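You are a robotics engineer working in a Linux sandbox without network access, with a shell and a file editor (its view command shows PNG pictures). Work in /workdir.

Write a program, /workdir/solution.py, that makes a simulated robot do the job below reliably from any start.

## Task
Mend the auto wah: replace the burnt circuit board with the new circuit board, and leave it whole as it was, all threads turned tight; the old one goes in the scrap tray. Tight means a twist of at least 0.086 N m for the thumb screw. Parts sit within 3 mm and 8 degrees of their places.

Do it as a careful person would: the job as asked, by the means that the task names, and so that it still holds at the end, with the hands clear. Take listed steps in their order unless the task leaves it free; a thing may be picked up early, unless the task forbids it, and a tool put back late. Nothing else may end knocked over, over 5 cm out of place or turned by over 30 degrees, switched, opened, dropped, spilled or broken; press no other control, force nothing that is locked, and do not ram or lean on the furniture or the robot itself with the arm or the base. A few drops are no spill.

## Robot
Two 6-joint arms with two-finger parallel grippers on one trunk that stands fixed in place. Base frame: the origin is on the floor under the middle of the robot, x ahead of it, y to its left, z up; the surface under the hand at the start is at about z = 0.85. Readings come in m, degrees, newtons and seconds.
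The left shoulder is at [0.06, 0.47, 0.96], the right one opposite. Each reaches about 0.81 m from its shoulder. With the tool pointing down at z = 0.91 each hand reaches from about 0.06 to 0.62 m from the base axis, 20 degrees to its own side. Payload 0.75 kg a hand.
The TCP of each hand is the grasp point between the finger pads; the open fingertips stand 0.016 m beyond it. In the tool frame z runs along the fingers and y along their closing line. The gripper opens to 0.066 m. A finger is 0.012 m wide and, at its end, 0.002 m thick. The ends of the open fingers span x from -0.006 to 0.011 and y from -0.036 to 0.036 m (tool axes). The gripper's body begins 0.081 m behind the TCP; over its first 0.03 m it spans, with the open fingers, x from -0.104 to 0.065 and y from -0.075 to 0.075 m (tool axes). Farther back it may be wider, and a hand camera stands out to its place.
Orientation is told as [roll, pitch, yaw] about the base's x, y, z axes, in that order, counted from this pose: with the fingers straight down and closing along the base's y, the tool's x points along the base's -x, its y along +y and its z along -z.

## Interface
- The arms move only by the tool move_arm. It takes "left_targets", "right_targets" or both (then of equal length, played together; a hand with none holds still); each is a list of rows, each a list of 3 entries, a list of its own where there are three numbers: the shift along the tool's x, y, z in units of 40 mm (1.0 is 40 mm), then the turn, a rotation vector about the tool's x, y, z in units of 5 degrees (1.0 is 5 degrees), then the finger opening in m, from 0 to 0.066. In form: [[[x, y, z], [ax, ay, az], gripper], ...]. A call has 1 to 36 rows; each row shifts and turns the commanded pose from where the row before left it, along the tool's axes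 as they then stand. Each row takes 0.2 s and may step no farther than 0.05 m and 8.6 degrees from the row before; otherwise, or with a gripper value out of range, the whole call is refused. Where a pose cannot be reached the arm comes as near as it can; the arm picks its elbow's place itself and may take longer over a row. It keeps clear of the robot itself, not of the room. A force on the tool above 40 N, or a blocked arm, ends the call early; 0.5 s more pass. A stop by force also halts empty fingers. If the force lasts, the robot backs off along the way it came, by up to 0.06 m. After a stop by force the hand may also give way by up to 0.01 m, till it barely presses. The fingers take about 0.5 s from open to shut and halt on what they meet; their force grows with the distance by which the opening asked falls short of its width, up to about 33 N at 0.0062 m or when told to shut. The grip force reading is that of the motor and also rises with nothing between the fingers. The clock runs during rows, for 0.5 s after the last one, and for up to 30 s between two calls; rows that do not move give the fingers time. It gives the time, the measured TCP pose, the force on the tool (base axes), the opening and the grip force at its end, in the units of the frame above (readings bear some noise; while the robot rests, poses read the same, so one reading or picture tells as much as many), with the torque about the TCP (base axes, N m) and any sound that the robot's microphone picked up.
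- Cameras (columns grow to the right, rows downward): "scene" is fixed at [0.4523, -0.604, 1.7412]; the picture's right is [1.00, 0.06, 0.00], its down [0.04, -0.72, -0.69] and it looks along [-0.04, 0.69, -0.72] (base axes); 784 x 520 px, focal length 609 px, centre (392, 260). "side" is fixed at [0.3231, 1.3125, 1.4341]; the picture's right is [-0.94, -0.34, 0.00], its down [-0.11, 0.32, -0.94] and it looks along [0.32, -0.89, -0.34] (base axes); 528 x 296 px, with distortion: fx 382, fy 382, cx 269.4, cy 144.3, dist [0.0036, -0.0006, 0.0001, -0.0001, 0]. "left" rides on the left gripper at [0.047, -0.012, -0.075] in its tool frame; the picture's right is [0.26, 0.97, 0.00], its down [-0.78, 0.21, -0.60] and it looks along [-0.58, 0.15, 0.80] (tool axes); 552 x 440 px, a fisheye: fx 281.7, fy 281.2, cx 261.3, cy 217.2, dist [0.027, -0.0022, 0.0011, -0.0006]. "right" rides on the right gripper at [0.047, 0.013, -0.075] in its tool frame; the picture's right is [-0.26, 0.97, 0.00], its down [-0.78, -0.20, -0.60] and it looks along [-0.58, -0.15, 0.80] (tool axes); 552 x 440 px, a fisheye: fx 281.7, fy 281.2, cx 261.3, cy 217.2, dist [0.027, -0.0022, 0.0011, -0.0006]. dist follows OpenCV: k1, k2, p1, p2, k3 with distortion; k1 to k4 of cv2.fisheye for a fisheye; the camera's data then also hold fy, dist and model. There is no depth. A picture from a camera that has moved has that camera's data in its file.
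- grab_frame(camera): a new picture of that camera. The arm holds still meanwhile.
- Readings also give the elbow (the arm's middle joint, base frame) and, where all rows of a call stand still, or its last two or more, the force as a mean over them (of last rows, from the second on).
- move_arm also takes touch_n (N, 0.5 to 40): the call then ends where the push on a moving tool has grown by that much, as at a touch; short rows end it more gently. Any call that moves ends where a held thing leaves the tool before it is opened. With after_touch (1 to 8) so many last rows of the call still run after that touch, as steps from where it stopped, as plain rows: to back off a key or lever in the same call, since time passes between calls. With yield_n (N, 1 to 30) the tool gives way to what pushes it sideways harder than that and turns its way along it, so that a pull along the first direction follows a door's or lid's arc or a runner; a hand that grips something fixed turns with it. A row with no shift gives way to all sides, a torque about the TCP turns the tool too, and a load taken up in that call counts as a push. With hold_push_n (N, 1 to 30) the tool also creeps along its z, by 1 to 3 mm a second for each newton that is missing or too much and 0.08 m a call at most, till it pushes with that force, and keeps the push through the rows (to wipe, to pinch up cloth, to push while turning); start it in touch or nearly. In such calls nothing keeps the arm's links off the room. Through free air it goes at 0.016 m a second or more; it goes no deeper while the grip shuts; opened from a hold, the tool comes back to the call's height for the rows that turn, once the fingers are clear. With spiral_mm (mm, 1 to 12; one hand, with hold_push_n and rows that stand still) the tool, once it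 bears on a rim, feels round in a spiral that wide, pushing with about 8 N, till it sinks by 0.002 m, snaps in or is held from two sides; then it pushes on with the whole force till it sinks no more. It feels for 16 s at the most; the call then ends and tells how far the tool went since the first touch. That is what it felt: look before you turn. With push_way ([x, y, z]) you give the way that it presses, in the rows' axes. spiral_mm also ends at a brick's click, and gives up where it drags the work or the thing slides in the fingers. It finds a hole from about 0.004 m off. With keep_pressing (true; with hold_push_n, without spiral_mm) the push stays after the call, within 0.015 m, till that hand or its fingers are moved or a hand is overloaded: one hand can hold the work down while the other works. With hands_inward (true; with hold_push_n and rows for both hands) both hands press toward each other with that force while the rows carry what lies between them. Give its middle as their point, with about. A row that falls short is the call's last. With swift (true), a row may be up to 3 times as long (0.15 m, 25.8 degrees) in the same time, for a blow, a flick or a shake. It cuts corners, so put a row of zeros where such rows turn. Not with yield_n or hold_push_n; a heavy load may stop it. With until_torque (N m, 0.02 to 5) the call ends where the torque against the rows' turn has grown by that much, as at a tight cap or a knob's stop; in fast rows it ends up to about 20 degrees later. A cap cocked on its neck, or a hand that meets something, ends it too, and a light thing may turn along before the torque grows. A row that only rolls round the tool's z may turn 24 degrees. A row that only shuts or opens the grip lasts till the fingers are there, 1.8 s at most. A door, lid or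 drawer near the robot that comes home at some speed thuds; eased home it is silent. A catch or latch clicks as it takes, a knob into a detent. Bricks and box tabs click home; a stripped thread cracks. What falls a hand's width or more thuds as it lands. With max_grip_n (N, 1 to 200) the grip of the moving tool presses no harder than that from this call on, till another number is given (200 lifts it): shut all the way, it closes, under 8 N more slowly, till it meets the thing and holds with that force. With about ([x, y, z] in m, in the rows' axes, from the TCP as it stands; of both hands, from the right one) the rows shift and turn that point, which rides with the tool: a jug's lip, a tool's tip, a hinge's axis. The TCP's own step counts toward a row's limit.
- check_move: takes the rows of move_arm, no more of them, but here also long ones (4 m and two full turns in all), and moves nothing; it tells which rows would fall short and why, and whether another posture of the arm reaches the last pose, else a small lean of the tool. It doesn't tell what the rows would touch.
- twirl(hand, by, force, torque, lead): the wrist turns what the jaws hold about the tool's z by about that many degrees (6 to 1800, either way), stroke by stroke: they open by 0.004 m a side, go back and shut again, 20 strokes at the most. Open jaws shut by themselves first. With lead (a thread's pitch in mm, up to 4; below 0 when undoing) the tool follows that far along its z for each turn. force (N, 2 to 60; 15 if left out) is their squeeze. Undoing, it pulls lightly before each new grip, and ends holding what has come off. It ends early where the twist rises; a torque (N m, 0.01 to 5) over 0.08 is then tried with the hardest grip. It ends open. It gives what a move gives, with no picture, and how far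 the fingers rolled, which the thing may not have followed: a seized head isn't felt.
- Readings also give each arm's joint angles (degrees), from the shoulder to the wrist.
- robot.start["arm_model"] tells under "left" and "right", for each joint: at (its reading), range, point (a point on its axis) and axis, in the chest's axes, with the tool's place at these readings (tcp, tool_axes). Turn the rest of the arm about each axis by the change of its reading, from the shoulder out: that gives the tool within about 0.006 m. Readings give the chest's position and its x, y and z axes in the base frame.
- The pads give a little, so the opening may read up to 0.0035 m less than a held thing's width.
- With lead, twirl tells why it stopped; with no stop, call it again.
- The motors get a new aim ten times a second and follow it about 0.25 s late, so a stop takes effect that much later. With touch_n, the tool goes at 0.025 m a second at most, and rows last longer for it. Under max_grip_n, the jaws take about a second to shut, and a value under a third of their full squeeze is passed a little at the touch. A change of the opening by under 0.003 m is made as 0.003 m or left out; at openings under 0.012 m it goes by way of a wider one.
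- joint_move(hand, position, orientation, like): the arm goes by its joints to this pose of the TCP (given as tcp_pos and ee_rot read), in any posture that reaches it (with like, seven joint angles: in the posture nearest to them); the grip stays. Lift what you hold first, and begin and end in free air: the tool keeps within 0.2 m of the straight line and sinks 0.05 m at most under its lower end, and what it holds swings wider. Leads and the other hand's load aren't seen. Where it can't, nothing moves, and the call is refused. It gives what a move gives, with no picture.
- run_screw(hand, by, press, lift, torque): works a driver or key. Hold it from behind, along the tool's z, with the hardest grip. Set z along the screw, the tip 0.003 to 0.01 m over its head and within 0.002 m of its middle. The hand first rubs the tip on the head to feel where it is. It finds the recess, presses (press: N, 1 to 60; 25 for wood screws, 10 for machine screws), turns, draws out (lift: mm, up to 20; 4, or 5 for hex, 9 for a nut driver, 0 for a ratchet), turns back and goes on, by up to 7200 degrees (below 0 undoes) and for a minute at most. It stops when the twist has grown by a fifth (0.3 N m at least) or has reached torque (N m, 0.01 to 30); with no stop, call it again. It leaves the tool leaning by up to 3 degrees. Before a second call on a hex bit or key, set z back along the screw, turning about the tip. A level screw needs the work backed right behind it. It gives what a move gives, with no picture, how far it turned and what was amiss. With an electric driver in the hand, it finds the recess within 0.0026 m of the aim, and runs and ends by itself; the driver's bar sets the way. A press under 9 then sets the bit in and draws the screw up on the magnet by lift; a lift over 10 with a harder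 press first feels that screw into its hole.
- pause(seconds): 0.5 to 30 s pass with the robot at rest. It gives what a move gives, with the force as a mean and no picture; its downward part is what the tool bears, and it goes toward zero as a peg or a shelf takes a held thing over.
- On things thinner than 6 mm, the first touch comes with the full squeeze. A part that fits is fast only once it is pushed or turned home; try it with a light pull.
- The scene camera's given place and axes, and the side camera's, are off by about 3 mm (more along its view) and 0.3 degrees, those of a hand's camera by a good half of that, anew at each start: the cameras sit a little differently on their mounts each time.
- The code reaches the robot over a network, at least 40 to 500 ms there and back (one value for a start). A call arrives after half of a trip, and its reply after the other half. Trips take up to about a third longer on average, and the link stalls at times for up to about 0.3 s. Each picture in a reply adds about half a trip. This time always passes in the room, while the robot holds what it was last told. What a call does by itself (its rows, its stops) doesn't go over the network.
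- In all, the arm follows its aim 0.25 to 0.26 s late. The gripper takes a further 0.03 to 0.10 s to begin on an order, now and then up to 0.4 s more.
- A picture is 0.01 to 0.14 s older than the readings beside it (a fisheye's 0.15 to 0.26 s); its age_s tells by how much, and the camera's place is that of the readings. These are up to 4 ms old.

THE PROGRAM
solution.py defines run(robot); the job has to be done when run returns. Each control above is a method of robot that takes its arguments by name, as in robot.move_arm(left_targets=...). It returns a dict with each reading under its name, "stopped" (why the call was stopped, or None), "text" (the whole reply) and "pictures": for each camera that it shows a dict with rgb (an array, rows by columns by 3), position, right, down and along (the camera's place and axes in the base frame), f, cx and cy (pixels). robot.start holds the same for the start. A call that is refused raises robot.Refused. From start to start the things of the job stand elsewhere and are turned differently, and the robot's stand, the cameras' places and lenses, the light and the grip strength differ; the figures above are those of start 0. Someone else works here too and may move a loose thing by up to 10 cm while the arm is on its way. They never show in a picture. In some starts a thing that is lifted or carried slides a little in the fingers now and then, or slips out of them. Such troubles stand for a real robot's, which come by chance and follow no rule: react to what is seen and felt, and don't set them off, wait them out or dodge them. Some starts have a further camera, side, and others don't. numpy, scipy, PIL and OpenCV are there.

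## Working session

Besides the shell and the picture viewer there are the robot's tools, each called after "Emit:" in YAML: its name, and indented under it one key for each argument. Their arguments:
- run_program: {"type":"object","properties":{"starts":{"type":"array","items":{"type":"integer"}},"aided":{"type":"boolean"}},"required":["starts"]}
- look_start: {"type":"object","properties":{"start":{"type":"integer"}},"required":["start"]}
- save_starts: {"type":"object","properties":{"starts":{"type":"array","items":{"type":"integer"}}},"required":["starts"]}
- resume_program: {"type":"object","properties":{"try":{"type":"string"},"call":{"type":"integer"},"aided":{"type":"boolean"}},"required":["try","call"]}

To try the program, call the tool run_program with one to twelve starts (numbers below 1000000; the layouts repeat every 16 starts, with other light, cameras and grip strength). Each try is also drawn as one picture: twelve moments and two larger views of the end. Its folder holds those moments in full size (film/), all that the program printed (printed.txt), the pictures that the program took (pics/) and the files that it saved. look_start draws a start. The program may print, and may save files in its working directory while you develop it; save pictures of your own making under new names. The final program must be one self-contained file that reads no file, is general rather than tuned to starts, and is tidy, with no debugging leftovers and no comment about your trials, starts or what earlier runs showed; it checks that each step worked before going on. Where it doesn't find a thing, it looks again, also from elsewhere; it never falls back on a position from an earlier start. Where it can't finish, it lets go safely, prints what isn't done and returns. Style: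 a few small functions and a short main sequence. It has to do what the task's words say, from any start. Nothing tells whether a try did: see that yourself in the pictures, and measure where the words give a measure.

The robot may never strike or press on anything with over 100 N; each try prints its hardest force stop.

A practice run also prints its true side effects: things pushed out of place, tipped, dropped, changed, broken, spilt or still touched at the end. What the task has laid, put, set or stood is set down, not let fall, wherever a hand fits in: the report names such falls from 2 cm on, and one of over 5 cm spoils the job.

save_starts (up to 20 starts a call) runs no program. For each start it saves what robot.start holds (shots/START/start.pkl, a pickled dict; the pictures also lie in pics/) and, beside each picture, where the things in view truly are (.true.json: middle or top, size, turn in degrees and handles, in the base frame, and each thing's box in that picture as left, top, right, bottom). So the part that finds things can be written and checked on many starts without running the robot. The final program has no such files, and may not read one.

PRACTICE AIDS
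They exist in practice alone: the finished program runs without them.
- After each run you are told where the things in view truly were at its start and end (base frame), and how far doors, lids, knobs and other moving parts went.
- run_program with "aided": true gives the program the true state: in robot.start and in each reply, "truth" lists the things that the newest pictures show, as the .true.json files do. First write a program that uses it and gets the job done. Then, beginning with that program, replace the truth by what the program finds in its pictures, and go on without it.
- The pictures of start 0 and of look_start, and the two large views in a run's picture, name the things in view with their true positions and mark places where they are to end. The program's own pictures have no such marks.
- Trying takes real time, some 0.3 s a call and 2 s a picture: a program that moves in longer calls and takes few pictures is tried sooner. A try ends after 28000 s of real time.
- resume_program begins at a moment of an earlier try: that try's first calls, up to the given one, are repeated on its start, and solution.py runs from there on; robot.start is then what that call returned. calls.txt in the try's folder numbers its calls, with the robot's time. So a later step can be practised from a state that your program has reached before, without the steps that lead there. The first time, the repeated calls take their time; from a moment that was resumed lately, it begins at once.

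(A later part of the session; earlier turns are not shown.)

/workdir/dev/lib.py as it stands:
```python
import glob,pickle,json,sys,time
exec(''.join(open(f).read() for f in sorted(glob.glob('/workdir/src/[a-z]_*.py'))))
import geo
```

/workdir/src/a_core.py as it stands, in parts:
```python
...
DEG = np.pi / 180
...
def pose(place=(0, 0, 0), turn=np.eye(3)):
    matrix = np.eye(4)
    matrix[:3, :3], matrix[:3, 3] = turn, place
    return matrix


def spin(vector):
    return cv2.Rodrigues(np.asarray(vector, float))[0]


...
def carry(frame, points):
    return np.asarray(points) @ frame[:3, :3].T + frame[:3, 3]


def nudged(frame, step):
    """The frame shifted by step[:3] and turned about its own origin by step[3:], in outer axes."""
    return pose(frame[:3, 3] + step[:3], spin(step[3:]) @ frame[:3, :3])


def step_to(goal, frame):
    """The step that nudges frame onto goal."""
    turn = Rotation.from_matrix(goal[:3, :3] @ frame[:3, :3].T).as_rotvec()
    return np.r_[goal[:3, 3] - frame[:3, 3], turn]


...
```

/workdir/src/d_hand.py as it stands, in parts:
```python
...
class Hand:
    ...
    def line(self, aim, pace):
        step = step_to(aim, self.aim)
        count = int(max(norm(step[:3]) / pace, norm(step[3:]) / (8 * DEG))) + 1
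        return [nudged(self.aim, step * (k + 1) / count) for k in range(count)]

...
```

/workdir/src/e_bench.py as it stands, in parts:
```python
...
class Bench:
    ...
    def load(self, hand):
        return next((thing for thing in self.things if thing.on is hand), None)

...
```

View /workdir/dev/c.png

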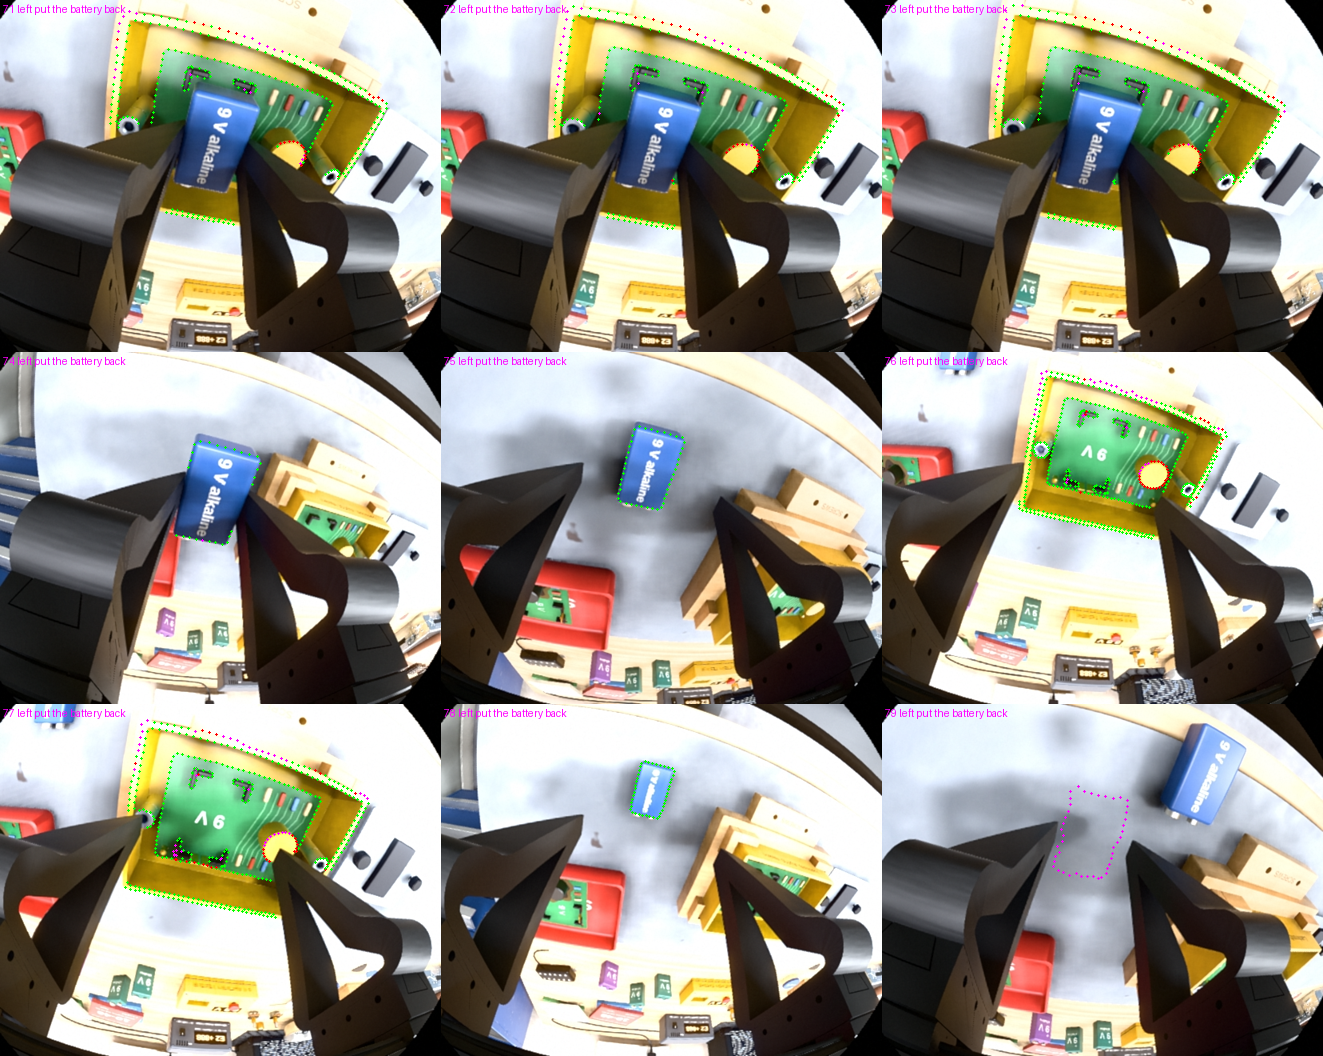

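```bash
cd /workdir && sed -n '269,292p' runs/019_start2/log.txt | cut -c1-150 | grep -v "load\|TRUE"; for k in 2 5 6 9 10 11 13 15; do echo == $k; awk '/=== STEP/{s=$0} /pressed to|rubbed to|TROUBLE|=== STEP (fit|put the batt|put the back)/{ if ($0 ~ /pressed/) print "   before:" prev; print } /  miss/{prev=cur; cur=$0}' runs/019_start$k/log.txt | grep -v "thumb" | sed 's/bias.*//' | tr -s ' ' | tr '\n' ';' | sed 's/;===/\n===/g; s/; before/\n      before/g' | cut -c1-260; echo; done
```

```text
   miss [-0.3 -1.3 -2.3 -0.2  0.4  0.1] bias [ 1.6 -0.6  1.5 -0.1 -0.5  0.5] touch
   lowered to [ 0.3  1.3  2.3  0.2 -0.4 -0.1]
   LOOK 70 #372 left [ 0.4 -0.7  0.4  0.   0.3 -6.8] board 0.80 [0.2, -0.2, -24.0] [0.0, 0.0, 0.5] | case 0.87 [360.3, 119.0, 908.0] [0.0, 0.0, 0.4]
   miss [ 0.2 -2.1 -2.2  0.1  0.4  0.2] bias [ 1.6 -0.6  1.5 -0.1 -0.5  0.5] touch
   lowered to [-0.2  2.1  2.2 -0.1 -0.4 -0.2]
   LOOK 71 #375 left [ 0.4 -0.9  0.3  0.1  0.3 -6.7] board 0.83 [0.2, -0.1, -24.0] [0.0, 0.0, 0.5] | case 0.86 [360.3, 119.0, 908.0] [0.0, 0.0, 0.4]
   miss [ 1.3 -2.4 -1.3 -0.  -0.2 -0. ] bias [ 2.2 -1.9  1.  -0.2 -0.5  0.5] 
   miss [ 0.4 -1.  -1.2  0.3 -0.   0.1] bias [ 2.3 -2.3  0.5 -0.1 -0.4  0.5] 
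   miss [ 0.3 -0.5 -1.   0.3 -0.   0.1] bias [ 2.4 -2.5  0.2 -0.1 -0.3  0.5] 
   miss [ 0.2 -0.3 -0.4  0.3 -0.   0.1] bias [ 2.5 -2.6  0.1 -0.1 -0.3  0.6] 
   miss [-1.6  2.  -9.5  1.   0.5  0.8] bias [ 2.5 -2.6  0.1 -0.1 -0.3  0.6] touch
   pressed to [ 1.6 -2.   5.5 -1.  -0.5 -0.8]
   LOOK 72 #383 left [ 0.3 -0.5  0.6  0.1  0.3 -6.7] board 0.83 [0.0, -0.4, -24.0] [0.0, 0.0, 0.9] | case 0.83 [360.3, 119.0, 908.0] [0.0, 0.0, 0.4]
   rubbed to [ 2.2 -1.6  5.6 -1.3 -0.8 -1.3]
   LOOK 73 #387 left [ 0.3 -0.4  0.6  0.   0.3 -6.8] board 0.86 [0.0, -0.4, -24.0] [0.0, 0.0, 0.8] | case 0.84 [360.3, 119.0, 908.0] [0.0, 0.0, 0.4]
   rubbed to [ 2.2 -1.6  5.3 -1.6 -1.7 -1.5]
== 2
=== STEP fit the new board #206 t=369
      before: miss [-0.4 0.1 0.3 0.5 -0.3 -0.2] ; pressed to [ 0.1 -0.2 1.3 -0.9 0.1 -0.1]; rubbed to [-0.2 -0.1 0.7 -1.5 0.1 0.5]
      before: miss [-0.4 -0.8 -2.6 -0.5 0. -0.1] ; pressed to [-0.8 -0.7 1. 0.5 0.1 0.1]; rubbed to [-0.3 -0.5 0.7 0.3 0.1 -0.1]
=== STEP put the battery back #336 t=603
      before: miss [ 0.2 -0.3 -0.4 0.3 -0. 0.1] ; pressed to [ 1.6 -2. 5.5 -1. -0.5 -0.8]; rubbed to [ 2.2 -1.6 5.6 -1.3 -0.8 -1.3]; rubbed to [ 2.2 -1.6 5.3 -1.6 -1.7 -1.5];!!! TROUBLE the battery doesn't go home #388 t=694;!!! TROUBLE the battery has shifted

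== 5
!!! TROUBLE the way down is blocked #225 t=403
      before: miss [ 1.4 -1.4 -5.5 -0.6 0.8 -0.1] ; pressed to [-0.2 -0.4 1. -0.2 -1. -0.3]; rubbed to [ 0.5 0.6 0.9 0.2 -0.1 -0. ]
=== STEP fit the new board #284 t=496
      before: miss [ 0.4 0.8 0.3 0.5 0.4 -0.1] ; pressed to [-0.1 0.4 0.2 0.3 -0.3 0.2]; rubbed to [-0.1 0.4 0.1 -0.1 0. 0.4]
=== STEP put the battery back #347 t=592
      before: miss [ 0. 0.4 0.1 -0. 0.1 0.1] ; pressed to [ 1. -1.4 2.3 -6.1 -5. 0.6]; rubbed to [ 0.4 -1.3 2.1 -5.7 -5.3 0.6]; rubbed to [ 0.3 -1.4 1.9 -5.4 -5.6 0.6];!!! TROUBLE the battery doesn't go home #405 t=681
      before: miss [-0.4 -0.1 -1.5 0.4 -0.3 -0. ] ; pressed to [ 0.9 -3.6 7.3 -3.3 -1.7 0. ]; rubbed to [ 1.5 -4.5 8.3 -3.7 -4.6 0.4]; rubbed to [ 1.2 -4.8 8.4 -4.1 -5.5 0.2];!!! TROUBLE the battery doesn't go home #486 t=803
      before: miss [ 0.9 -0.1 7.3 -0.1 -0.4 0. ] ; pressed to [ 0.1 0.1 2.8 -5.2 -3.8 0.4]; rubbed to [ 0.3 -1.1 2.5 -5.1 -4. 0.5]; rubbed to [ 0. -1.3 2.3 -4.9 -4.3 0.6];!!! TROUBLE the battery doesn't go home #560 t=910
      before: miss [-0. 0.4 -0.6 -0.1 0.2 -0.1] ; pressed to [-0.4 0.2 -0.5 0.1 -0.6 -0. ]; rubbed to [-0.1 0.4 -0.5 -0.3 -0.8 0.1]
=== STEP put the back plate on #631 t=1010
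      before: miss [ 1.3 -0.5 -0.8 0.1 -0.5 -0.2] ; pressed to [ 0.4 -1.2 -0. -0.3 -0.3 0. ]; rubbed to [ 0.5 -0.9 -0.3 0.5 -0.2 0.2];

== 6
 before: miss [ 0.4 -0.2 4.4 0.7 -0.5 -0.2] ; pressed to [ 0.1 1.2 0.3 0.1 -0.2 0.5]; rubbed to [ 0.6 1.6 0.6 0. -0.5 0.6]
=== STEP fit the new board #231 t=419
      before: miss [ 0.5 0.1 0.6 0.1 0.3 -0. ] ; pressed to [ 0.1 -0. -0.1 -0. -0.5 0.3]; rubbed to [-0.1 0.4 -0.1 -0. -0.6 0.3]
=== STEP put the battery back #284 t=510
      before: miss [0.7 1.2 0.1 0.3 0.1 0.2] ; pressed to [-0.7 -0.2 -0.4 0.2 -0.3 0.3]; rubbed to [ 0.2 0.8 -0.5 0.7 -0.1 0.8]
=== STEP put the back plate on #341 t=590
      before: miss [ 0.1 -0.3 -0.3 0.1 -0.2 -0.2] ; pressed to [-0.4 0.2 0.2 -0.3 -0.2 0.1]; rubbed to [ 0.2 0.2 0.3 0.1 -0.2 0.2];

== 9
 before: miss [ -1.5 0.6 -11.8 1.6 0.6 -0.1] ; pressed to [ 1.8 0.3 0.6 -0.6 -0.7 0.1]; rubbed to [ 2.8 -0.4 0.7 -0.1 -0.3 0.9]
=== STEP fit the new board #228 t=442
      before: miss [ 0. 0.1 0.2 0.2 -0.3 -0.1] ; pressed to [-0.2 0.3 -0.1 -0.4 0.2 0. ]; rubbed to [ 0.1 0.4 -0.1 -0.1 -0.1 0.3]
=== STEP put the battery back #298 t=555
      before: miss [-0.1 0.1 -0.4 -0.4 0.4 0.2] ; pressed to [ 1.5 -1.6 4.5 0.1 -1.2 -0.1]; rubbed to [ 1.3 -1.2 4. 0.2 -5.1 -0.3]; rubbed to [ 1.8 -1.1 3.6 0.1 -6.2 -0.4];!!! TROUBLE the battery doesn't go home #355 t=652
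      before: miss [-0.4 0.2 -1.2 0.5 -0. 0.1] ; pressed to [ 1.7 -1.9 4.6 -1.1 -0.6 -0.2]; rubbed to [ 1.4 -1.3 3.7 -1.3 -4.1 -0.2]; rubbed to [ 1.8 -1.2 3.5 -1. -5.4 -0.3];!!! TROUBLE the battery doesn't go home #418 t=763
      before: miss [-1.2 -0.6 -0.7 0.1 0. -0.1] ; pressed to [ 1.6 -1.8 5.1 -1. -0.5 -0.3]; rubbed to [ 1.7 -1.4 4.9 -1.1 -2.4 -1.1]; rubbed to [ 1.6 -1.2 3.6 -0.9 -4.6 -0.4];!!! TROUBLE the battery doesn't go home #492 t=888
      before: miss [-0.4 -0.2 -0.5 0.1 0.1 -0. ] ; pressed to [ 0.2 0.4 0. -0.3 -0.2 -0.2]; rubbed to [ 0.4 0.4 -0.4 -0.3 0.3 -0. ]
=== STEP put the back plate on #560 t=999
      before: miss [-0.2 -0.2 -0.8 0.2 0.4 0.1] ; pressed to [ 0.4 -0.4 0.1 -0.5 -0.5 -0.1]; rubbed to [ 0.3 -0.3 0.2 0.3 0.1 0.1];

== 10
 before: miss [ 1.3 1.4 0.2 0.2 -0.2 -0.1] ; pressed to [ 1.1 0.3 0.8 0. -0.1 -0. ]; rubbed to [ 1.5 1.2 0.4 -0.1 -0.1 -0. ]
=== STEP fit the new board #224 t=424;!!! TROUBLE the way down is blocked #261 t=494
      before: miss [-0.5 -0.1 -1. -0.5 0.2 -0.1] ; pressed to [ 0.3 0.6 0.1 0.8 -0.3 0. ]; rubbed to [ 0.1 0.4 0.4 0.1 0.2 -0.2]
=== STEP put the battery back #320 t=585
      before: miss [ 0.4 0.1 0.9 -0.4 0.6 0.1] ; pressed to [-0.3 -1.4 2.9 -3.5 -2.7 -0. ]; rubbed to [-1.2 -1.8 3.1 -3.7 -2.3 -0.9]; rubbed to [-2.3 -2.3 4.2 -4.1 -0.9 -0.8];!!! TROUBLE the battery doesn't go home #375 t=675
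      before: miss [-0.2 0.7 -2.5 0.5 -0.1 0.1] ; pressed to [-0.3 -1.5 4.5 -0.5 -0.4 -0.1]; rubbed to [ 4.3 0.1 3.9 -0.2 -7.5 2.5]; rubbed to [ 4.7 0.1 3.6 -0.3 -8.1 2.4];!!! TROUBLE the battery doesn't go home #447 t=788
      before: miss [ 0. 0.1 0.7 -0.2 0.1 0. ] ; pressed to [ 0.2 0.2 -0.6 -0. -0.5 0. ]; rubbed to [-0.4 -0.1 -0.4 -0.3 -0.2 0.1]
=== STEP put the back plate on #525 t=900
      before: miss [ 1.4 0.8 -1.8 0.4 -0.5 0.3] ; pressed to [-0.1 0.2 -0.5 -0.2 0.1 -0.1]; rubbed to [ 0.6 -0.3 -0.4 0.3 -0.1 -0. ];

== 11
 before: miss [ 0.1 0.9 -1.2 -0. 0.3 0.2] ; pressed to [ 1.2 0.4 0.3 -0.4 -0.5 0. ]; rubbed to [ 2.6 -1.5 0.5 -0.4 0. -0.1]
=== STEP fit the new board #380 t=737
      before: miss [-0.3 0. 0.1 -0.2 0.1 0. ] ; pressed to [ 1.3 -1. 1.7 -0.2 -0.6 -0. ]; rubbed to [ 0.1 -0.7 0.7 -2.1 0.1 0.2]; rubbed to [-0.2 -0.4 -0. 0. -0.1 0.5]
=== STEP put the battery back #487 t=920
      before: miss [-0.3 0.2 0.7 0.3 -0.2 -0.3] ; pressed to [ 2.3 -1.6 5.5 -0.9 -0.6 -0.5]; rubbed to [ 2.4 -1.4 4.7 -1.1 -2. -1.4]; rubbed to [ 2.5 -1.4 4.3 -1.4 -3.3 -1.4];!!! TROUBLE the battery doesn't go home #537 t=1001
      before: miss [ 0.1 0.1 -1.3 -0. 0.4 0.1] ; pressed to [ 1.6 -1.7 3.8 -0.5 -1. -0.4]; rubbed to [ 1.3 -1. 3.4 -0.5 -4.5 -0.5]; rubbed to [ 1.6 -1.1 3.3 -0.5 -5.7 -0.5];!!! TROUBLE the battery doesn't go home #599 t=1101
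      before: miss [-0.3 -0.2 -0.5 0. 0.5 -0. ] ; pressed to [-0.5 -0.4 -0.4 -0.2 -0.4 -0.2]; rubbed to [-0.4 -0. -0.6 -0.4 -0.1 -0.4]
=== STEP put the back plate on #662 t=1198
      before: miss [-0. 0.2 0.1 0.1 0.1 0.1] ; pressed to [ 0.7 -0.8 -0.5 -0.3 -0.5 -0.1]; rubbed to [ 0.5 -0.7 -0.4 0.3 0. 0. ];

== 13
!!! TROUBLE the way down is blocked #224 t=382
=== STEP fit the new board #272 t=448
      before: miss [-0. 0.1 -0.2 0.1 0.2 0. ] ; pressed to [ 0.6 1. 0.8 0. -0.3 0.4]; rubbed to [-0. 0.2 0.3 0.4 0.3 -0.1];!!! TROUBLE the left hand was stopped: stopped in row 3 (left hand): the held thing left the tool; the commanded pose is now the measured

== 15
 before: miss [ 2.3 -0. -4.3 -0.6 -0. 0. ] ; pressed to [-2.3 0.5 1.6 0.7 -0.1 0.4]; rubbed to [-2.2 0.3 -0.2 -0.5 -0.6 0.5]
=== STEP fit the new board #232 t=356
      before: miss [-0.4 -0. -0.8 0.5 0.2 -0.1] ; pressed to [ 0.3 -0.2 0.7 -0.7 -0.1 -0. ]; rubbed to [ 0. -0.3 0.1 -0.5 -0.4 0.3]
=== STEP put the battery back #283 t=426
      before: miss [ 0.4 0.2 0.2 -0.2 -0.1 0.1] ; pressed to [-0.1 -0.1 -0.2 -0.3 -0.3 -0.1]; rubbed to [ 0.3 -0.2 -0.7 -0.1 0.4 0.1]
=== STEP put the back plate on #339 t=496;!!! TROUBLE the left hand was stopped: stopped in row 7 (left hand): the held thing left the tool; the commanded pose is now the measured one #362 t=520;
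```

```bash
cd /workdir && cat > dev/lag.py <<'E'
exec(open('/workdir/dev/lib.py').read())
def moves(run):
    out=[]
    with open(f'/workdir/runs/{run}/moves.pkl','rb') as f:
        while True:
            try: out.append(pickle.load(f))
            except EOFError: return out
if __name__=='__main__':
  run=sys.argv[1]; a,b=(int(x) for x in sys.argv[2].split('-'))
  for m in moves(run):
    if a<=m['call']<=b:
        lag=np.linalg.solve(m['slope2'],step_to(m['aim'],m['read']))/DEG
        did=np.linalg.solve(m['slope'],step_to(m['read'],m['before']))/DEG
        print(m['call'],m['side'][0],'want',(m['turns']/DEG).round(2),'did',did.round(2),'lag',lag.round(2),'miss',(m['miss']/U)[:3].round(1),'F',m['F'],'T' if m['touching'] else '')
E
python3 dev/lag.py 019_start6 345-396 | tr -s ' '
```

```text
347 l want [-0.98 2.29 1.77 0.43 -3.4 -0.26] did [-0.86 1.33 3.35 0.54 -4.31 0.04] lag [-0.17 -0.08 0.38 -0.22 -0.57 0.26] miss [ 2.1 -0.6 -1. ] F [0.6, 0.0, 2.9] 
350 l want [ 0. 0.28 -5.29 0.07 4.95 -0.79] did [ 0.02 0.5 -5.08 0.02 4.63 -0.69] lag [ 0.04 -0.97 0.52 -0.07 -0.52 0.32] miss [-0.1 0.4 3.2] F [-6.5, 14.8, -3.9] 
351 l want [ 0. 0.24 -1.35 0. 1.1 -0.17] did [ 0. 0.22 -1.68 -0.01 1.23 -0.13] lag [ 0.04 -0.79 0.86 -0.29 -0.77 0.3 ] miss [-0.2 0.5 -2. ] F [-8.3, 17.9, -5.1] 
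355 l want [ -2.27 4.28 5.38 -0.44 -11.05 -1.15] did [ -2.51 4.31 5.2 -0.64 -10.96 -1.18] lag [ 0.09 -0.25 0.67 -0.43 -0.49 0.5 ] miss [-2.3 -1. -0.8] F [0.1, -1.0, 4.4] 
356 l want [ 0. 1.31 1.71 0.44 -2.99 0.14] did [-0.02 0.95 1.89 0.34 -2.72 0.11] lag [ 0.2 -0.05 0.66 -0.01 -0.8 0.93] miss [ 0.6 -1.6 -1.7] F [1.5, 0.9, 4.1] 
359 l want [ 0.37 0.2 -0. -0.89 -0.41 1.1 ] did [ 0.41 -0.03 0.05 -0.94 -0.18 0.93] lag [ 0.38 -0.09 0.38 -0.49 -0.86 1.15] miss [ 0.5 -0.6 -1.4] F [-1.8, 3.3, 1.2] 
360 l want [ 0. 1.88 1.31 -0.42 -3.08 0.91] did [ 0. 1.84 1.35 -0.25 -2.96 0.51] lag [ 0.2 -0.16 0.75 -0.73 -0.83 1.49] miss [ 0.8 -0.3 0. ] F [0.9, -0.9, 4.0] 
364 l want [ 0. -1.36 -0.96 0.35 2.29 -0.55] did [-0.02 -1.16 -0.78 0.53 2.2 -0.82] lag [ 0.21 -1.76 -0.22 -0.34 -0.27 1.05] miss [ 1.1 -0.8 2.5] F [1.0, -2.2, -7.0] 
365 l want [ 0. -2.3 -1.9 0.55 4.14 -0.91] did [-0.01 -1.96 -2.14 0.46 4.14 -0.76] lag [ 0.22 -1.89 -0.01 -0.11 -0.25 0.68] miss [-0.9 0.6 1.3] F [1.3, -2.4, -8.3] 
366 l want [ 0. -4.82 -5.47 1.11 10.15 -2.03] did [ 0.05 -4.52 -5.6 1.05 10.02 -1.73] lag [ 0.17 -1.68 -0.46 -0.09 0.01 0.44] miss [-0.4 0.9 1.5] F [1.6, -2.3, -7.6] 
370 l want [ 0. -1.36 8.6 -0.16 -6.64 1.37] did [-0.01 -1.24 9.96 -0.37 -7.18 1.64] lag [ 0.23 -2.84 1.01 -0.52 -1.06 0.83] miss [ 0.1 -2.2 8.5] F [10.8, -23.3, 1.4] T
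371 l want [ 0. -0.48 -0.7 0.24 0.26 -0.29] did [-0.02 -0.09 0.08 0.05 -0.08 -0.03] lag [ 0.17 -2.64 -0.07 0.08 -0.5 0.31] miss [ 0. -2.1 8. ] F [3.1, -7.1, -5.2] 
372 l want [ 0. -0.38 -0.8 0.26 0.34 -0.28] did [ 0.01 -0.21 -1.33 0.56 0.62 -0.48] lag [ 0.13 -2.57 0.67 -0.26 -0.86 0.64] miss [ 0.7 1.2 -1. ] F [10.7, -20.6, -0.5] 
375 l want [ 0. 0.45 -0.54 -0.45 0.56 0.19] did [ 0.01 -0.07 -0.55 -0.54 0.55 0.33] lag [ 0.13 -0.62 0.43 -0.41 -0.72 0.76] miss [-0.4 0.3 -5.5] F [-5.8, 12.9, -3.4] 
376 l want [ 0. 0.53 0. 0.06 0.03 -0.12] did [-0. 0.24 0.23 0.05 -0.3 -0.32] lag [ 0.14 -0.65 0.91 -0.25 -0.87 0.72] miss [-0.3 0.5 -1.8] F [-2.2, 4.6, 0.1] 
377 l want [ 0. 0.17 -0. 0.02 0.13 0.22] did [ 0. -0.06 0.72 0.02 -0.25 0.31] lag [ 0.15 -0.58 0.33 -0.27 -0.5 0.91] miss [ 0.4 -0.8 1.5] F [-3.6, 8.5, -1.2] 
378 l want [ 0. 0.35 -0.93 -0. 0.57 -0.12] did [ 0.01 0.22 -0.57 -0.01 0.36 0.05] lag [ 0.14 -0.62 0.04 -0.26 -0.53 0.39] miss [ 0.2 -0.3 0.7] F [-8.1, 17.2, -4.0] 
379 l want [ 0. 0.03 1.16 -0.03 -1.19 0.06] did [-0. 0.04 1.47 0.02 -1.1 -0.05] lag [ 0.14 -1.46 0.89 -0.32 -1.2 1.03] miss [ 0.8 -1.2 2. ] F [4.8, -11.3, 1.4] T
382 l want [ 0. -0.44 0.42 0.07 -0.65 0.13] did [ 0.05 -0.17 0.97 0.01 -1.08 0.27] lag [ 0.08 -2.43 0.7 0.01 -0.7 0.77] miss [ 0.6 -0.4 5.6] F [9.6, -19.4, -0.5] 
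383 l want [ 0. -0.29 -0.5 -0.08 0.41 -0.08] did [-0.01 -0.17 -0.66 -0.23 0.61 -0.03] lag [ 0.13 -2.28 -0.14 -0.29 -0.36 0.34] miss [-0.4 -0.5 0.3] F [8.4, -15.4, -1.6] 
384 l want [ 0. -0.04 0. 0.17 -0.07 -0.07] did [ 0.02 -0.18 0.16 0.42 -0.16 -0.22] lag [ 0.11 -1.42 0.07 -0.22 -0.55 0.54] miss [ 1.1 0.4 -0.4] F [6.7, -12.7, 0.7] 
385 l want [ 0. 0.06 0. -0.3 -0.05 0.18] did [-0.01 0.03 -0.02 -0.27 0.05 0.4 ] lag [ 0.13 -1.46 0.16 -0.51 -0.5 0.61] miss [ 0.1 -0.3 -0.3] F [4.8, -9.2, -0.1] 
386 l want [ 0. -0.01 2. -0.02 -2.01 0.08] did [ 0.14 -0.55 2.24 -0.31 -2.01 0.33] lag [-0.02 -0.98 0.35 0.02 -0.64 0.52] miss [ 0.4 -0.2 -4.2] F [6.9, -16.4, 8.2] T
392 l want [ 0. -0.13 -4.54 0.11 4.6 -0.79] did [-0.01 -0.84 -5.11 0.11 4.98 -1.03] lag [ 0.13 -1.24 -0.05 -0.06 -0.46 0.58] miss [ -0.7 1.2 -10.3] F [-3.8, 6.8, -4.9] 
393 l want [ 0. 0.38 -2.63 0.02 2.21 -0.37] did [-0.01 0.24 -2.47 0.02 2.19 -0.38] lag [ 0.15 -0.02 -0.78 -0.33 -0.02 0.37] miss [ 0.1 -0.4 -0.5] F [-9.0, 18.2, -5.2] 
```

```bash
cd /workdir && cat > dev/lagdata.py <<'E'
__name__='x'
exec(open('/workdir/dev/lag.py').read())
def fk(model,q):
    frame,axes,points=np.eye(4),[],[]
    for axis,point,at,angle in zip(model['axis'],model['point'],model['at'],q):
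        if any(axis):
            axes.append(frame[:3,:3]@axis); points.append(carry(frame,point))
            frame=frame@pose(point,spin(np.multiply(axis,angle-at*DEG)))@pose(np.negative(point))
    tool=frame@pose(model['tcp'],np.array(model['tool_axes']).T)
    return tool,np.array(axes),np.array(points)
def ik(model,q,step):
    real=[any(a) for a in model['axis']]
    goal=nudged(fk(model,q)[0],step); q=q.copy()
    for _ in range(8):
        t,ax,pt=fk(model,q); J=np.c_[np.cross(ax,t[:3,3]-pt),ax].T
        q[real]+=np.linalg.solve(J.T@J+1e-8*np.eye(6),J.T@step_to(goal,t)).clip(-.2,.2)
    return q
rows=[]
for run in sorted(os.path.basename(d) for a in sys.argv[1:] for d in glob.glob(f'/workdir/runs/{a}_*')):
    st=pickle.load(open(f'/workdir/runs/{run}/start.pkl','rb'))
    for m in moves(run):
        model=st['arm_model'][m['side']]; real=[any(a) for a in model['axis']]; q=m['joints']
        lag=(ik(model,q,step_to(m['aim'],m['read']))-q)[real]/DEG
        did=(q-ik(model,q,step_to(m['before'],m['read'])))[real]/DEG
        t,ax,pt=fk(model,q)
        rows.append(dict(run=run,side=m['side'],call=m['call'],q=q[real]/DEG,lag=lag,did=did,touch=m['touching'],tool=t,ax=ax,pt=pt,miss=m['miss']/U,want=m['turns']/DEG))
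pickle.dump(rows,open('/workdir/dev/lagdata.pkl','wb')); print(len(rows))
print(model); print(rows[-1]['tool'],m['read'])
E
python3 dev/lagdata.py 019
```

```text
1880
{'at': [38.39, -1.67, 0.0, 86.74, 0.09, 95.88, 38.29], 'range': [[-175.0, 175.0], [-104.0, 70.0], [0.0, 0.0], [2.0, 178.0], [-175.0, 175.0], [-105.0, 126.0], [-175.0, 175.0]], 'point': [[0.06, 0.47, -0.048], [0.06, 0.47, 0.0], [0.06, 0.47, 0.0], [0.0998, 0.4385, 0.3016], [0.256, 0.3147, 0.3188], [0.334, 0.2529, 0.3274], [0.3326, 0.2538, 0.2227]], 'axis': [[0.0, 0.0, -1.0], [0.621, 0.7838, 0.0], [0.0, 0.0, 0.0], [0.621, 0.7838, 0.0], [-0.7809, 0.6187, -0.0861], [0.6211, 0.7837, -0.0016], [0.0139, -0.0089, 0.9999]], 'slides': [False, False, False, False, False, False, False], 'tcp': [0.3314, 0.2546, 0.1277], 'tool_axes': [[-0.9999, 0.0011, 0.0131], [0.0012, 1.0, 0.0089], [-0.0131, 0.0089, -0.9999]]}
[[ 0.3843  0.9224  0.0398  0.363 ]
 [ 0.9192 -0.3863  0.076   0.1222]
 [ 0.0854  0.0074 -0.9963  0.0068]
 [ 0.      0.      0.      1.    ]] [[ 0.3844  0.9223  0.0401  0.363 ]
 [ 0.919  -0.3865  0.0777  0.1224]
 [ 0.0872  0.007  -0.9962  0.9664]
 [ 0.      0.      0.      1.    ]]
```

```bash
cd /workdir && cat > dev/lagplot.py <<'E'
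import pickle,numpy as np,cv2,sys
R=[r for r in pickle.load(open('/workdir/dev/lagdata.pkl','rb')) if not r['touch']]
def lever(r,j,p): return np.cross(p-r['pt'][j],(0,0,-1))@r['ax'][j]
def scatter(x,y,c,title,w=620,h=420):
    im=np.full((h,w,3),255,np.uint8); x0,x1=np.percentile(x,[0,100]);y0,y1=np.percentile(y,[.2,99.8]); y0-=.1;y1+=.1
    for t in np.arange(np.ceil(y0*2)/2,y1,.5):
        v=int(h-(t-y0)/(y1-y0)*h); cv2.line(im,(0,v),(w,v),(220,220,220)); cv2.putText(im,'%.1f'%t,(2,v),0,.4,(0,0,0))
    for a,b,k in zip(x,y,c): cv2.circle(im,(int((a-x0)/(x1-x0+1e-9)*(w-10))+5,int(h-(b-y0)/(y1-y0)*h)),1,k,-1)
    cv2.putText(im,'%s x %.3f..%.3f'%(title,x0,x1),(60,14),0,.5,(0,0,0)); return im
if __name__=='__main__':
  ims=[]
  for j in range(6):
    S=[r for r in R if abs(r['did'][j])>0.3]
    x=[lever(r,j,r['pt'][4]) if j in(1,2) else lever(r,j,r['tool'][:3,3]) if j in (3,4) else r['q'][j] for r in S]
    ims.append(scatter(np.array(x),np.array([r['lag'][j] for r in S]),[(0,0,255) if r['did'][j]>0 else (255,0,0) for r in S],'j%d'%j))
  cv2.imwrite('/workdir/dev/c.png',np.vstack([np.hstack(ims[k:k+2]) for k in (0,2,4)]))
E
python3 dev/lagplot.py
```

```text
(no output)
```

View /workdir/dev/c.png

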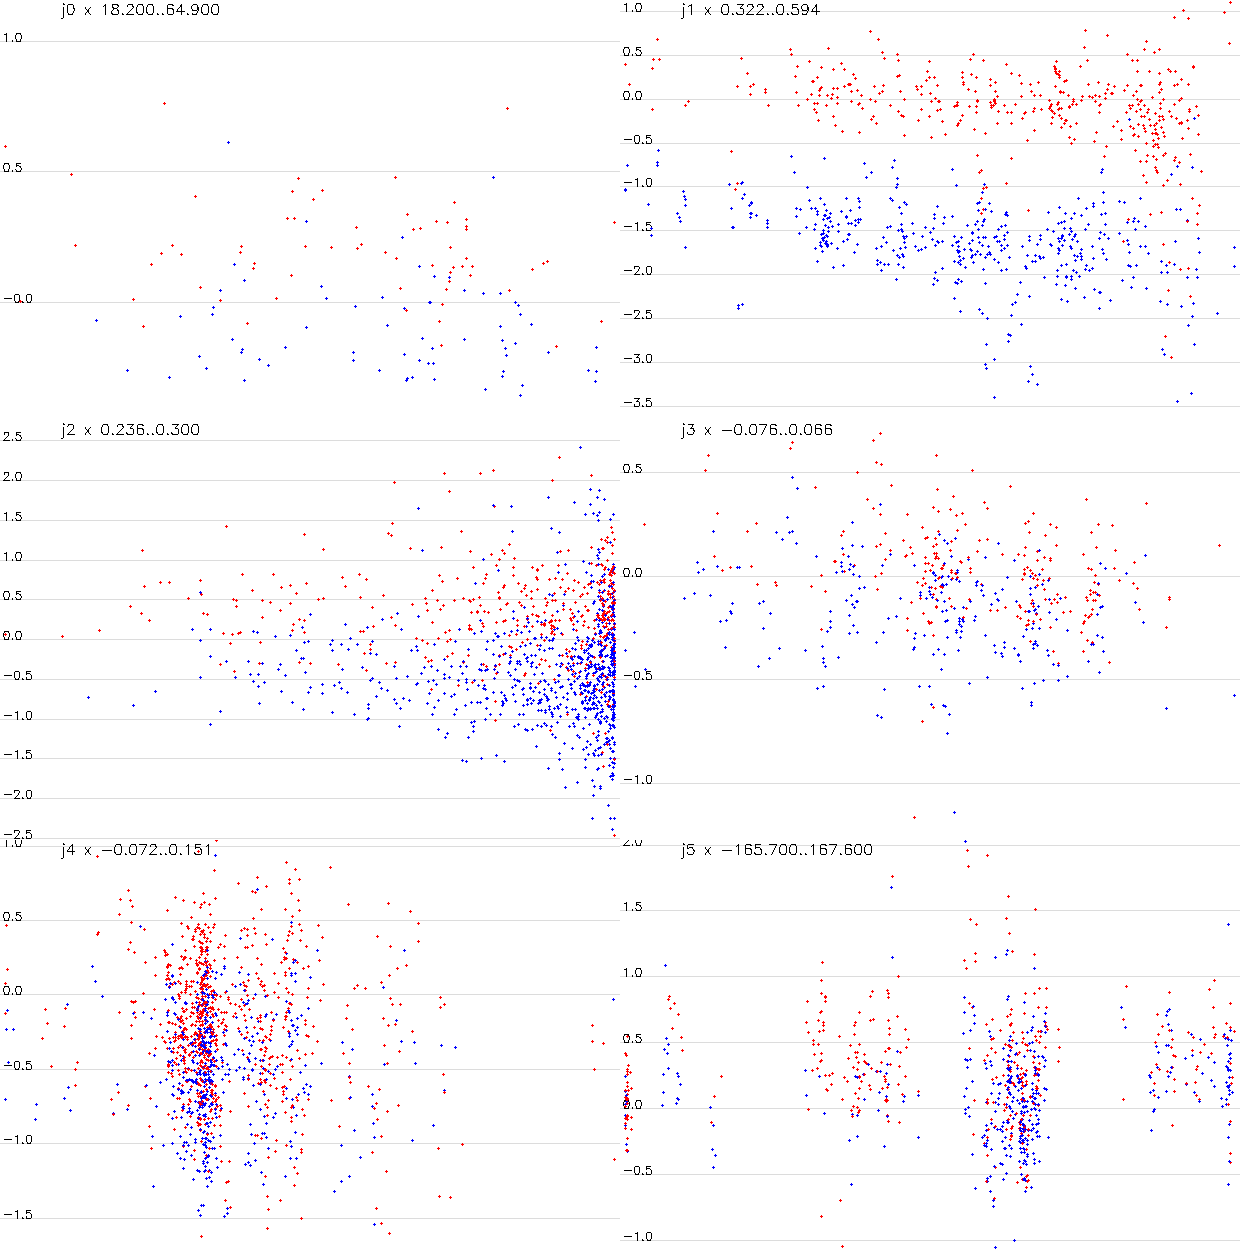

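```bash
cd /workdir && cat > dev/lagplot2.py <<'E'
__name__='x'
exec(open('/workdir/dev/lagplot.py').read())
ims=[]
for run,side in (('019_start9','left'),('019_start6','left')):
  for j in (1,2,4,5):
    S=[r for r in R if r['run']==run and r['side']==side and abs(r['did'][j])>0.15]
    ims.append(scatter(np.array([r['call'] for r in S]),np.array([r['lag'][j] for r in S]),[(0,0,255) if r['did'][j]>0 else (255,0,0) for r in S],'%s j%d'%(run,j),h=300))
cv2.imwrite('/workdir/dev/c.png',np.vstack([np.hstack(ims[k::4]) for k in range(4)]))
E
python3 dev/lagplot2.py; sed -n '340,365p' runs/019_start6/calls.txt | cut -c1-330
```

```text
340 590.7 s grab_frame
341 591.3 s grab_frame
342 593.1 s move_arm
343 597.2 s move_arm
344 602.0 s move_arm
345 603.2 s pause
346 603.5 s grab_frame
347 605.5 s move_arm
348 606.8 s pause
349 607.1 s grab_frame
350 608.8 s move_arm
351 609.8 s move_arm
352 612.4 s move_arm
353 613.6 s pause
354 613.9 s grab_frame
355 615.9 s move_arm
356 617.2 s move_arm
357 618.5 s pause
358 618.7 s grab_frame
359 619.9 s move_arm
360 621.2 s move_arm
361 622.4 s pause
362 622.7 s grab_frame
363 624.5 s move_arm
364 626.8 s move_arm
365 628.2 s move_arm
```

View /workdir/dev/c.png

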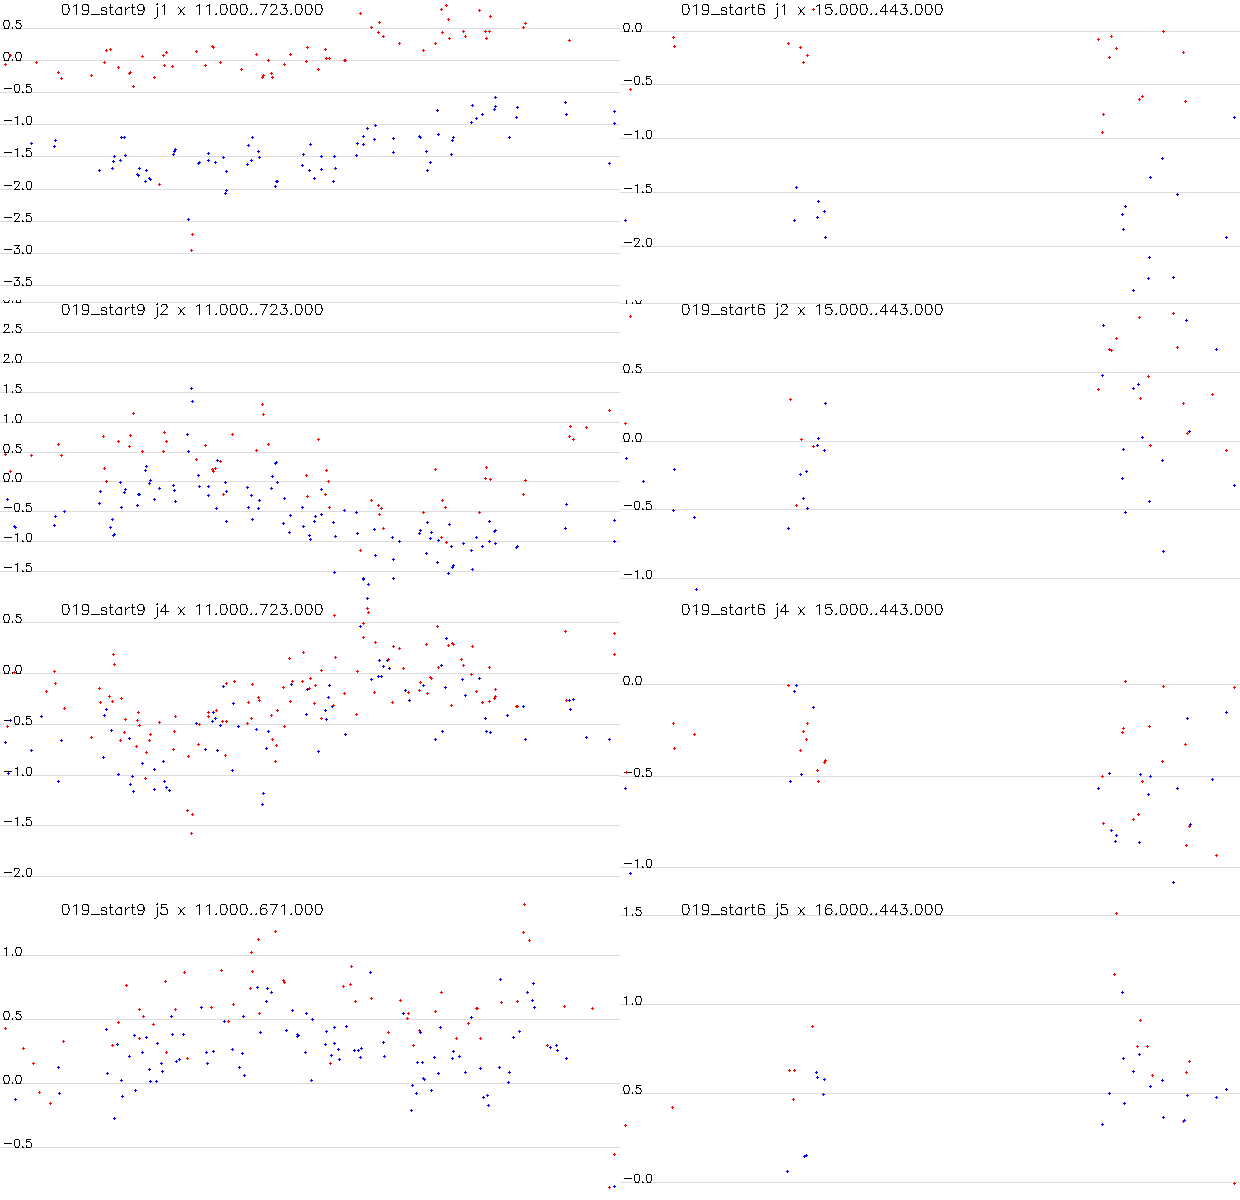

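```bash
cd /workdir && sed -i "s/want=m\['turns'\]\/DEG))/want=m['turns']\/DEG,F=np.array(m['F']),T=np.array(m.get('T',(0,0,0)))))/" dev/lagdata.py && python3 dev/lagdata.py 019 >/dev/null && cat > dev/lagplot3.py <<'E'
__name__='x'
exec(open('/workdir/dev/lagplot.py').read())
ims=[]
for r in R: r['tau']=(np.cross(r['tool'][:3,3]-r['pt'],r['F'])*r['ax']).sum(1)
for j in (0,1,2):
    S=[r for r in R if r['run']=='019_start9' and r['side']=='left']
    c=[(0,0,255) if r['did'][j]>0.15 else (255,0,0) if r['did'][j]<-0.15 else (0,160,0) for r in S]
    ims.append(scatter(np.array([r['call'] for r in S]),np.array([r['tau'][j] for r in S]),c,'tau j%d'%j))
    P=[(a,b) for a,b in zip(R,R[1:]) if a['run']==b['run'] and a['side']==b['side'] and b['call']-a['call']==1]
    x=np.array([b['lag'][j]-a['lag'][j] for a,b in P]); y=np.array([b['tau'][j]-a['tau'][j] for a,b in P])
    k=np.polyfit(x,y,1); print(j,k,np.std(y-np.polyval(k,x))/abs(k[0]), np.median(abs(y-np.polyval(k,x)))/abs(k[0]))
    ims.append(scatter(x,y,[(0,0,0)]*len(x),'dtau vs dlag j%d'%j))
cv2.imwrite('/workdir/dev/c.png',np.vstack([np.hstack(ims[k:k+2]) for k in (0,2,4)]))
E
python3 dev/lagplot3.py
```

```text
0 [-0.47040109  0.01116191] 1.0292026185617291 0.560319132349027
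1 [ 0.16363347 -0.16938427] 10.96407784469091 3.389032411292626
2 [-1.93264379 -0.10099086] 1.457354543815923 0.6440051909172202
```

View /workdir/dev/c.png

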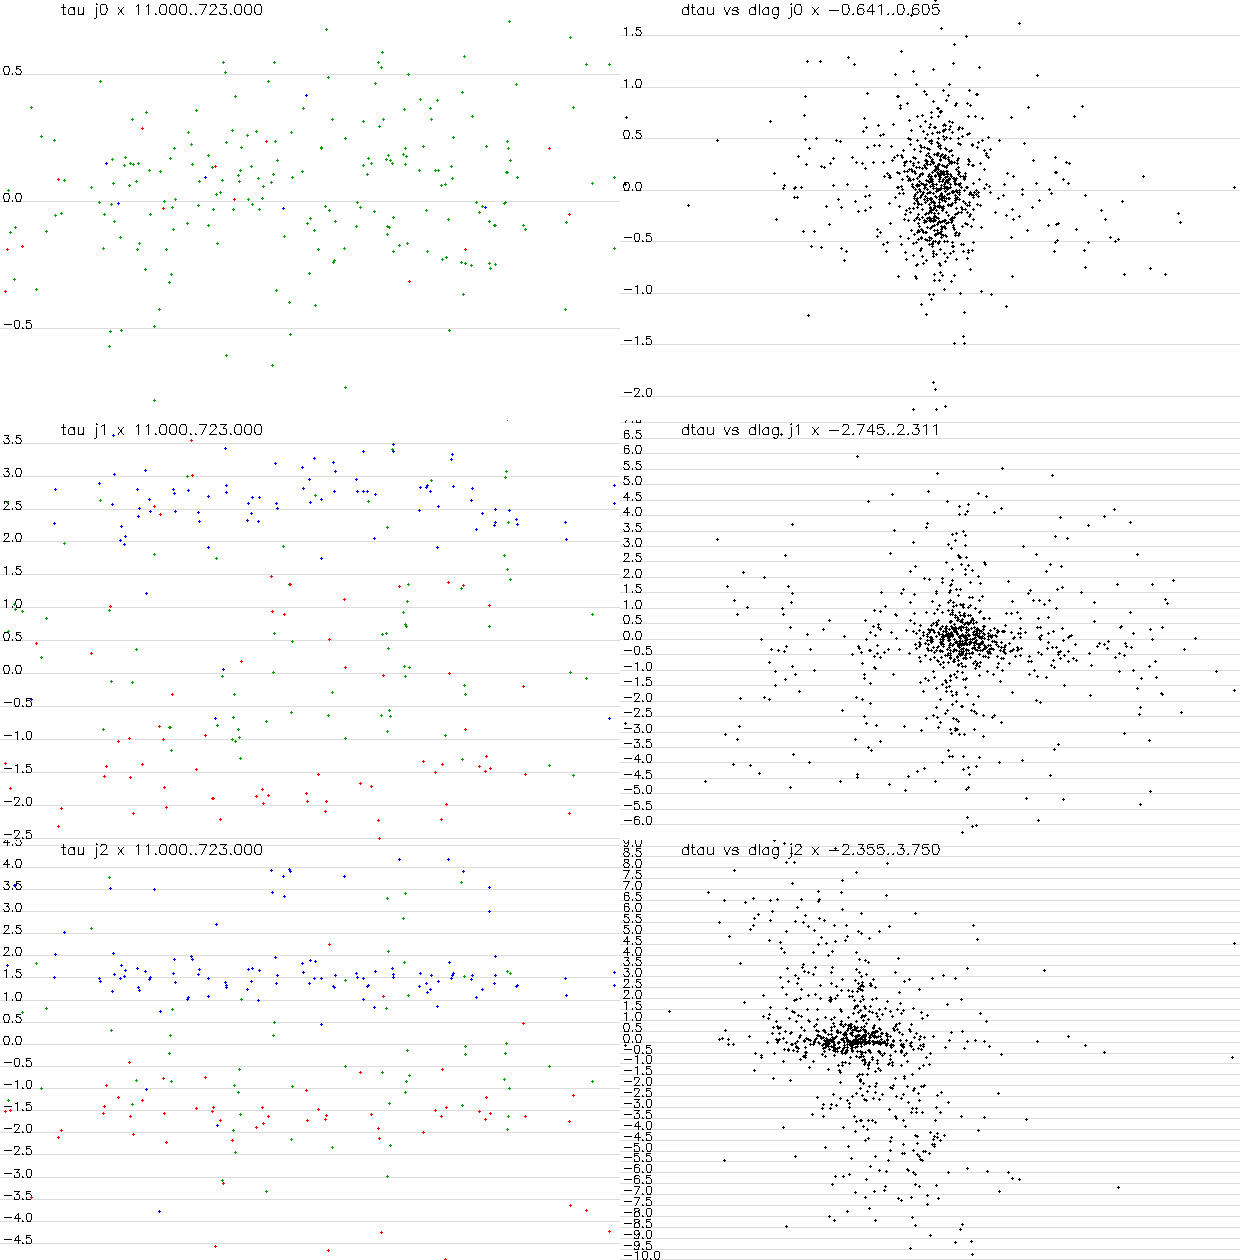

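```bash
cd /workdir && cat > dev/lagplot4.py <<'E'
__name__='x'
exec(open('/workdir/dev/lagplot.py').read())
ims=[]
P=[(a,b) for a,b in zip(R,R[1:]) if a['run']==b['run'] and a['side']==b['side'] and b['call']-a['call']<=3 and np.abs(a['q']+b['did']-b['q']).max()<0.3]
print(len(P))
for j in range(6):
    # commanded change vs actual change, coloured by previous direction
    S=[(a,b) for a,b in P if abs(b['did'][j]+b['lag'][j]-a['lag'][j])<2.5 and abs(a['did'][j])>0.1]
    x=np.array([(b['did'][j]+b['lag'][j]-a['lag'][j])*np.sign(a['did'][j]) for a,b in S]); y=np.array([b['did'][j]*np.sign(a['did'][j]) for a,b in S])
    if len(S)>3: ims.append(scatter(np.r_[x,-2.5,2.5],np.r_[y,-2.5,2.5],[(0,0,0)]*(len(x)+2),'did vs commanded (+ = same way as before) j%d'%j))
cv2.imwrite('/workdir/dev/c.png',np.vstack([np.hstack(ims[k:k+2]) for k in (0,2,4)]))
E
python3 dev/lagplot4.py
```

```text
1068
```

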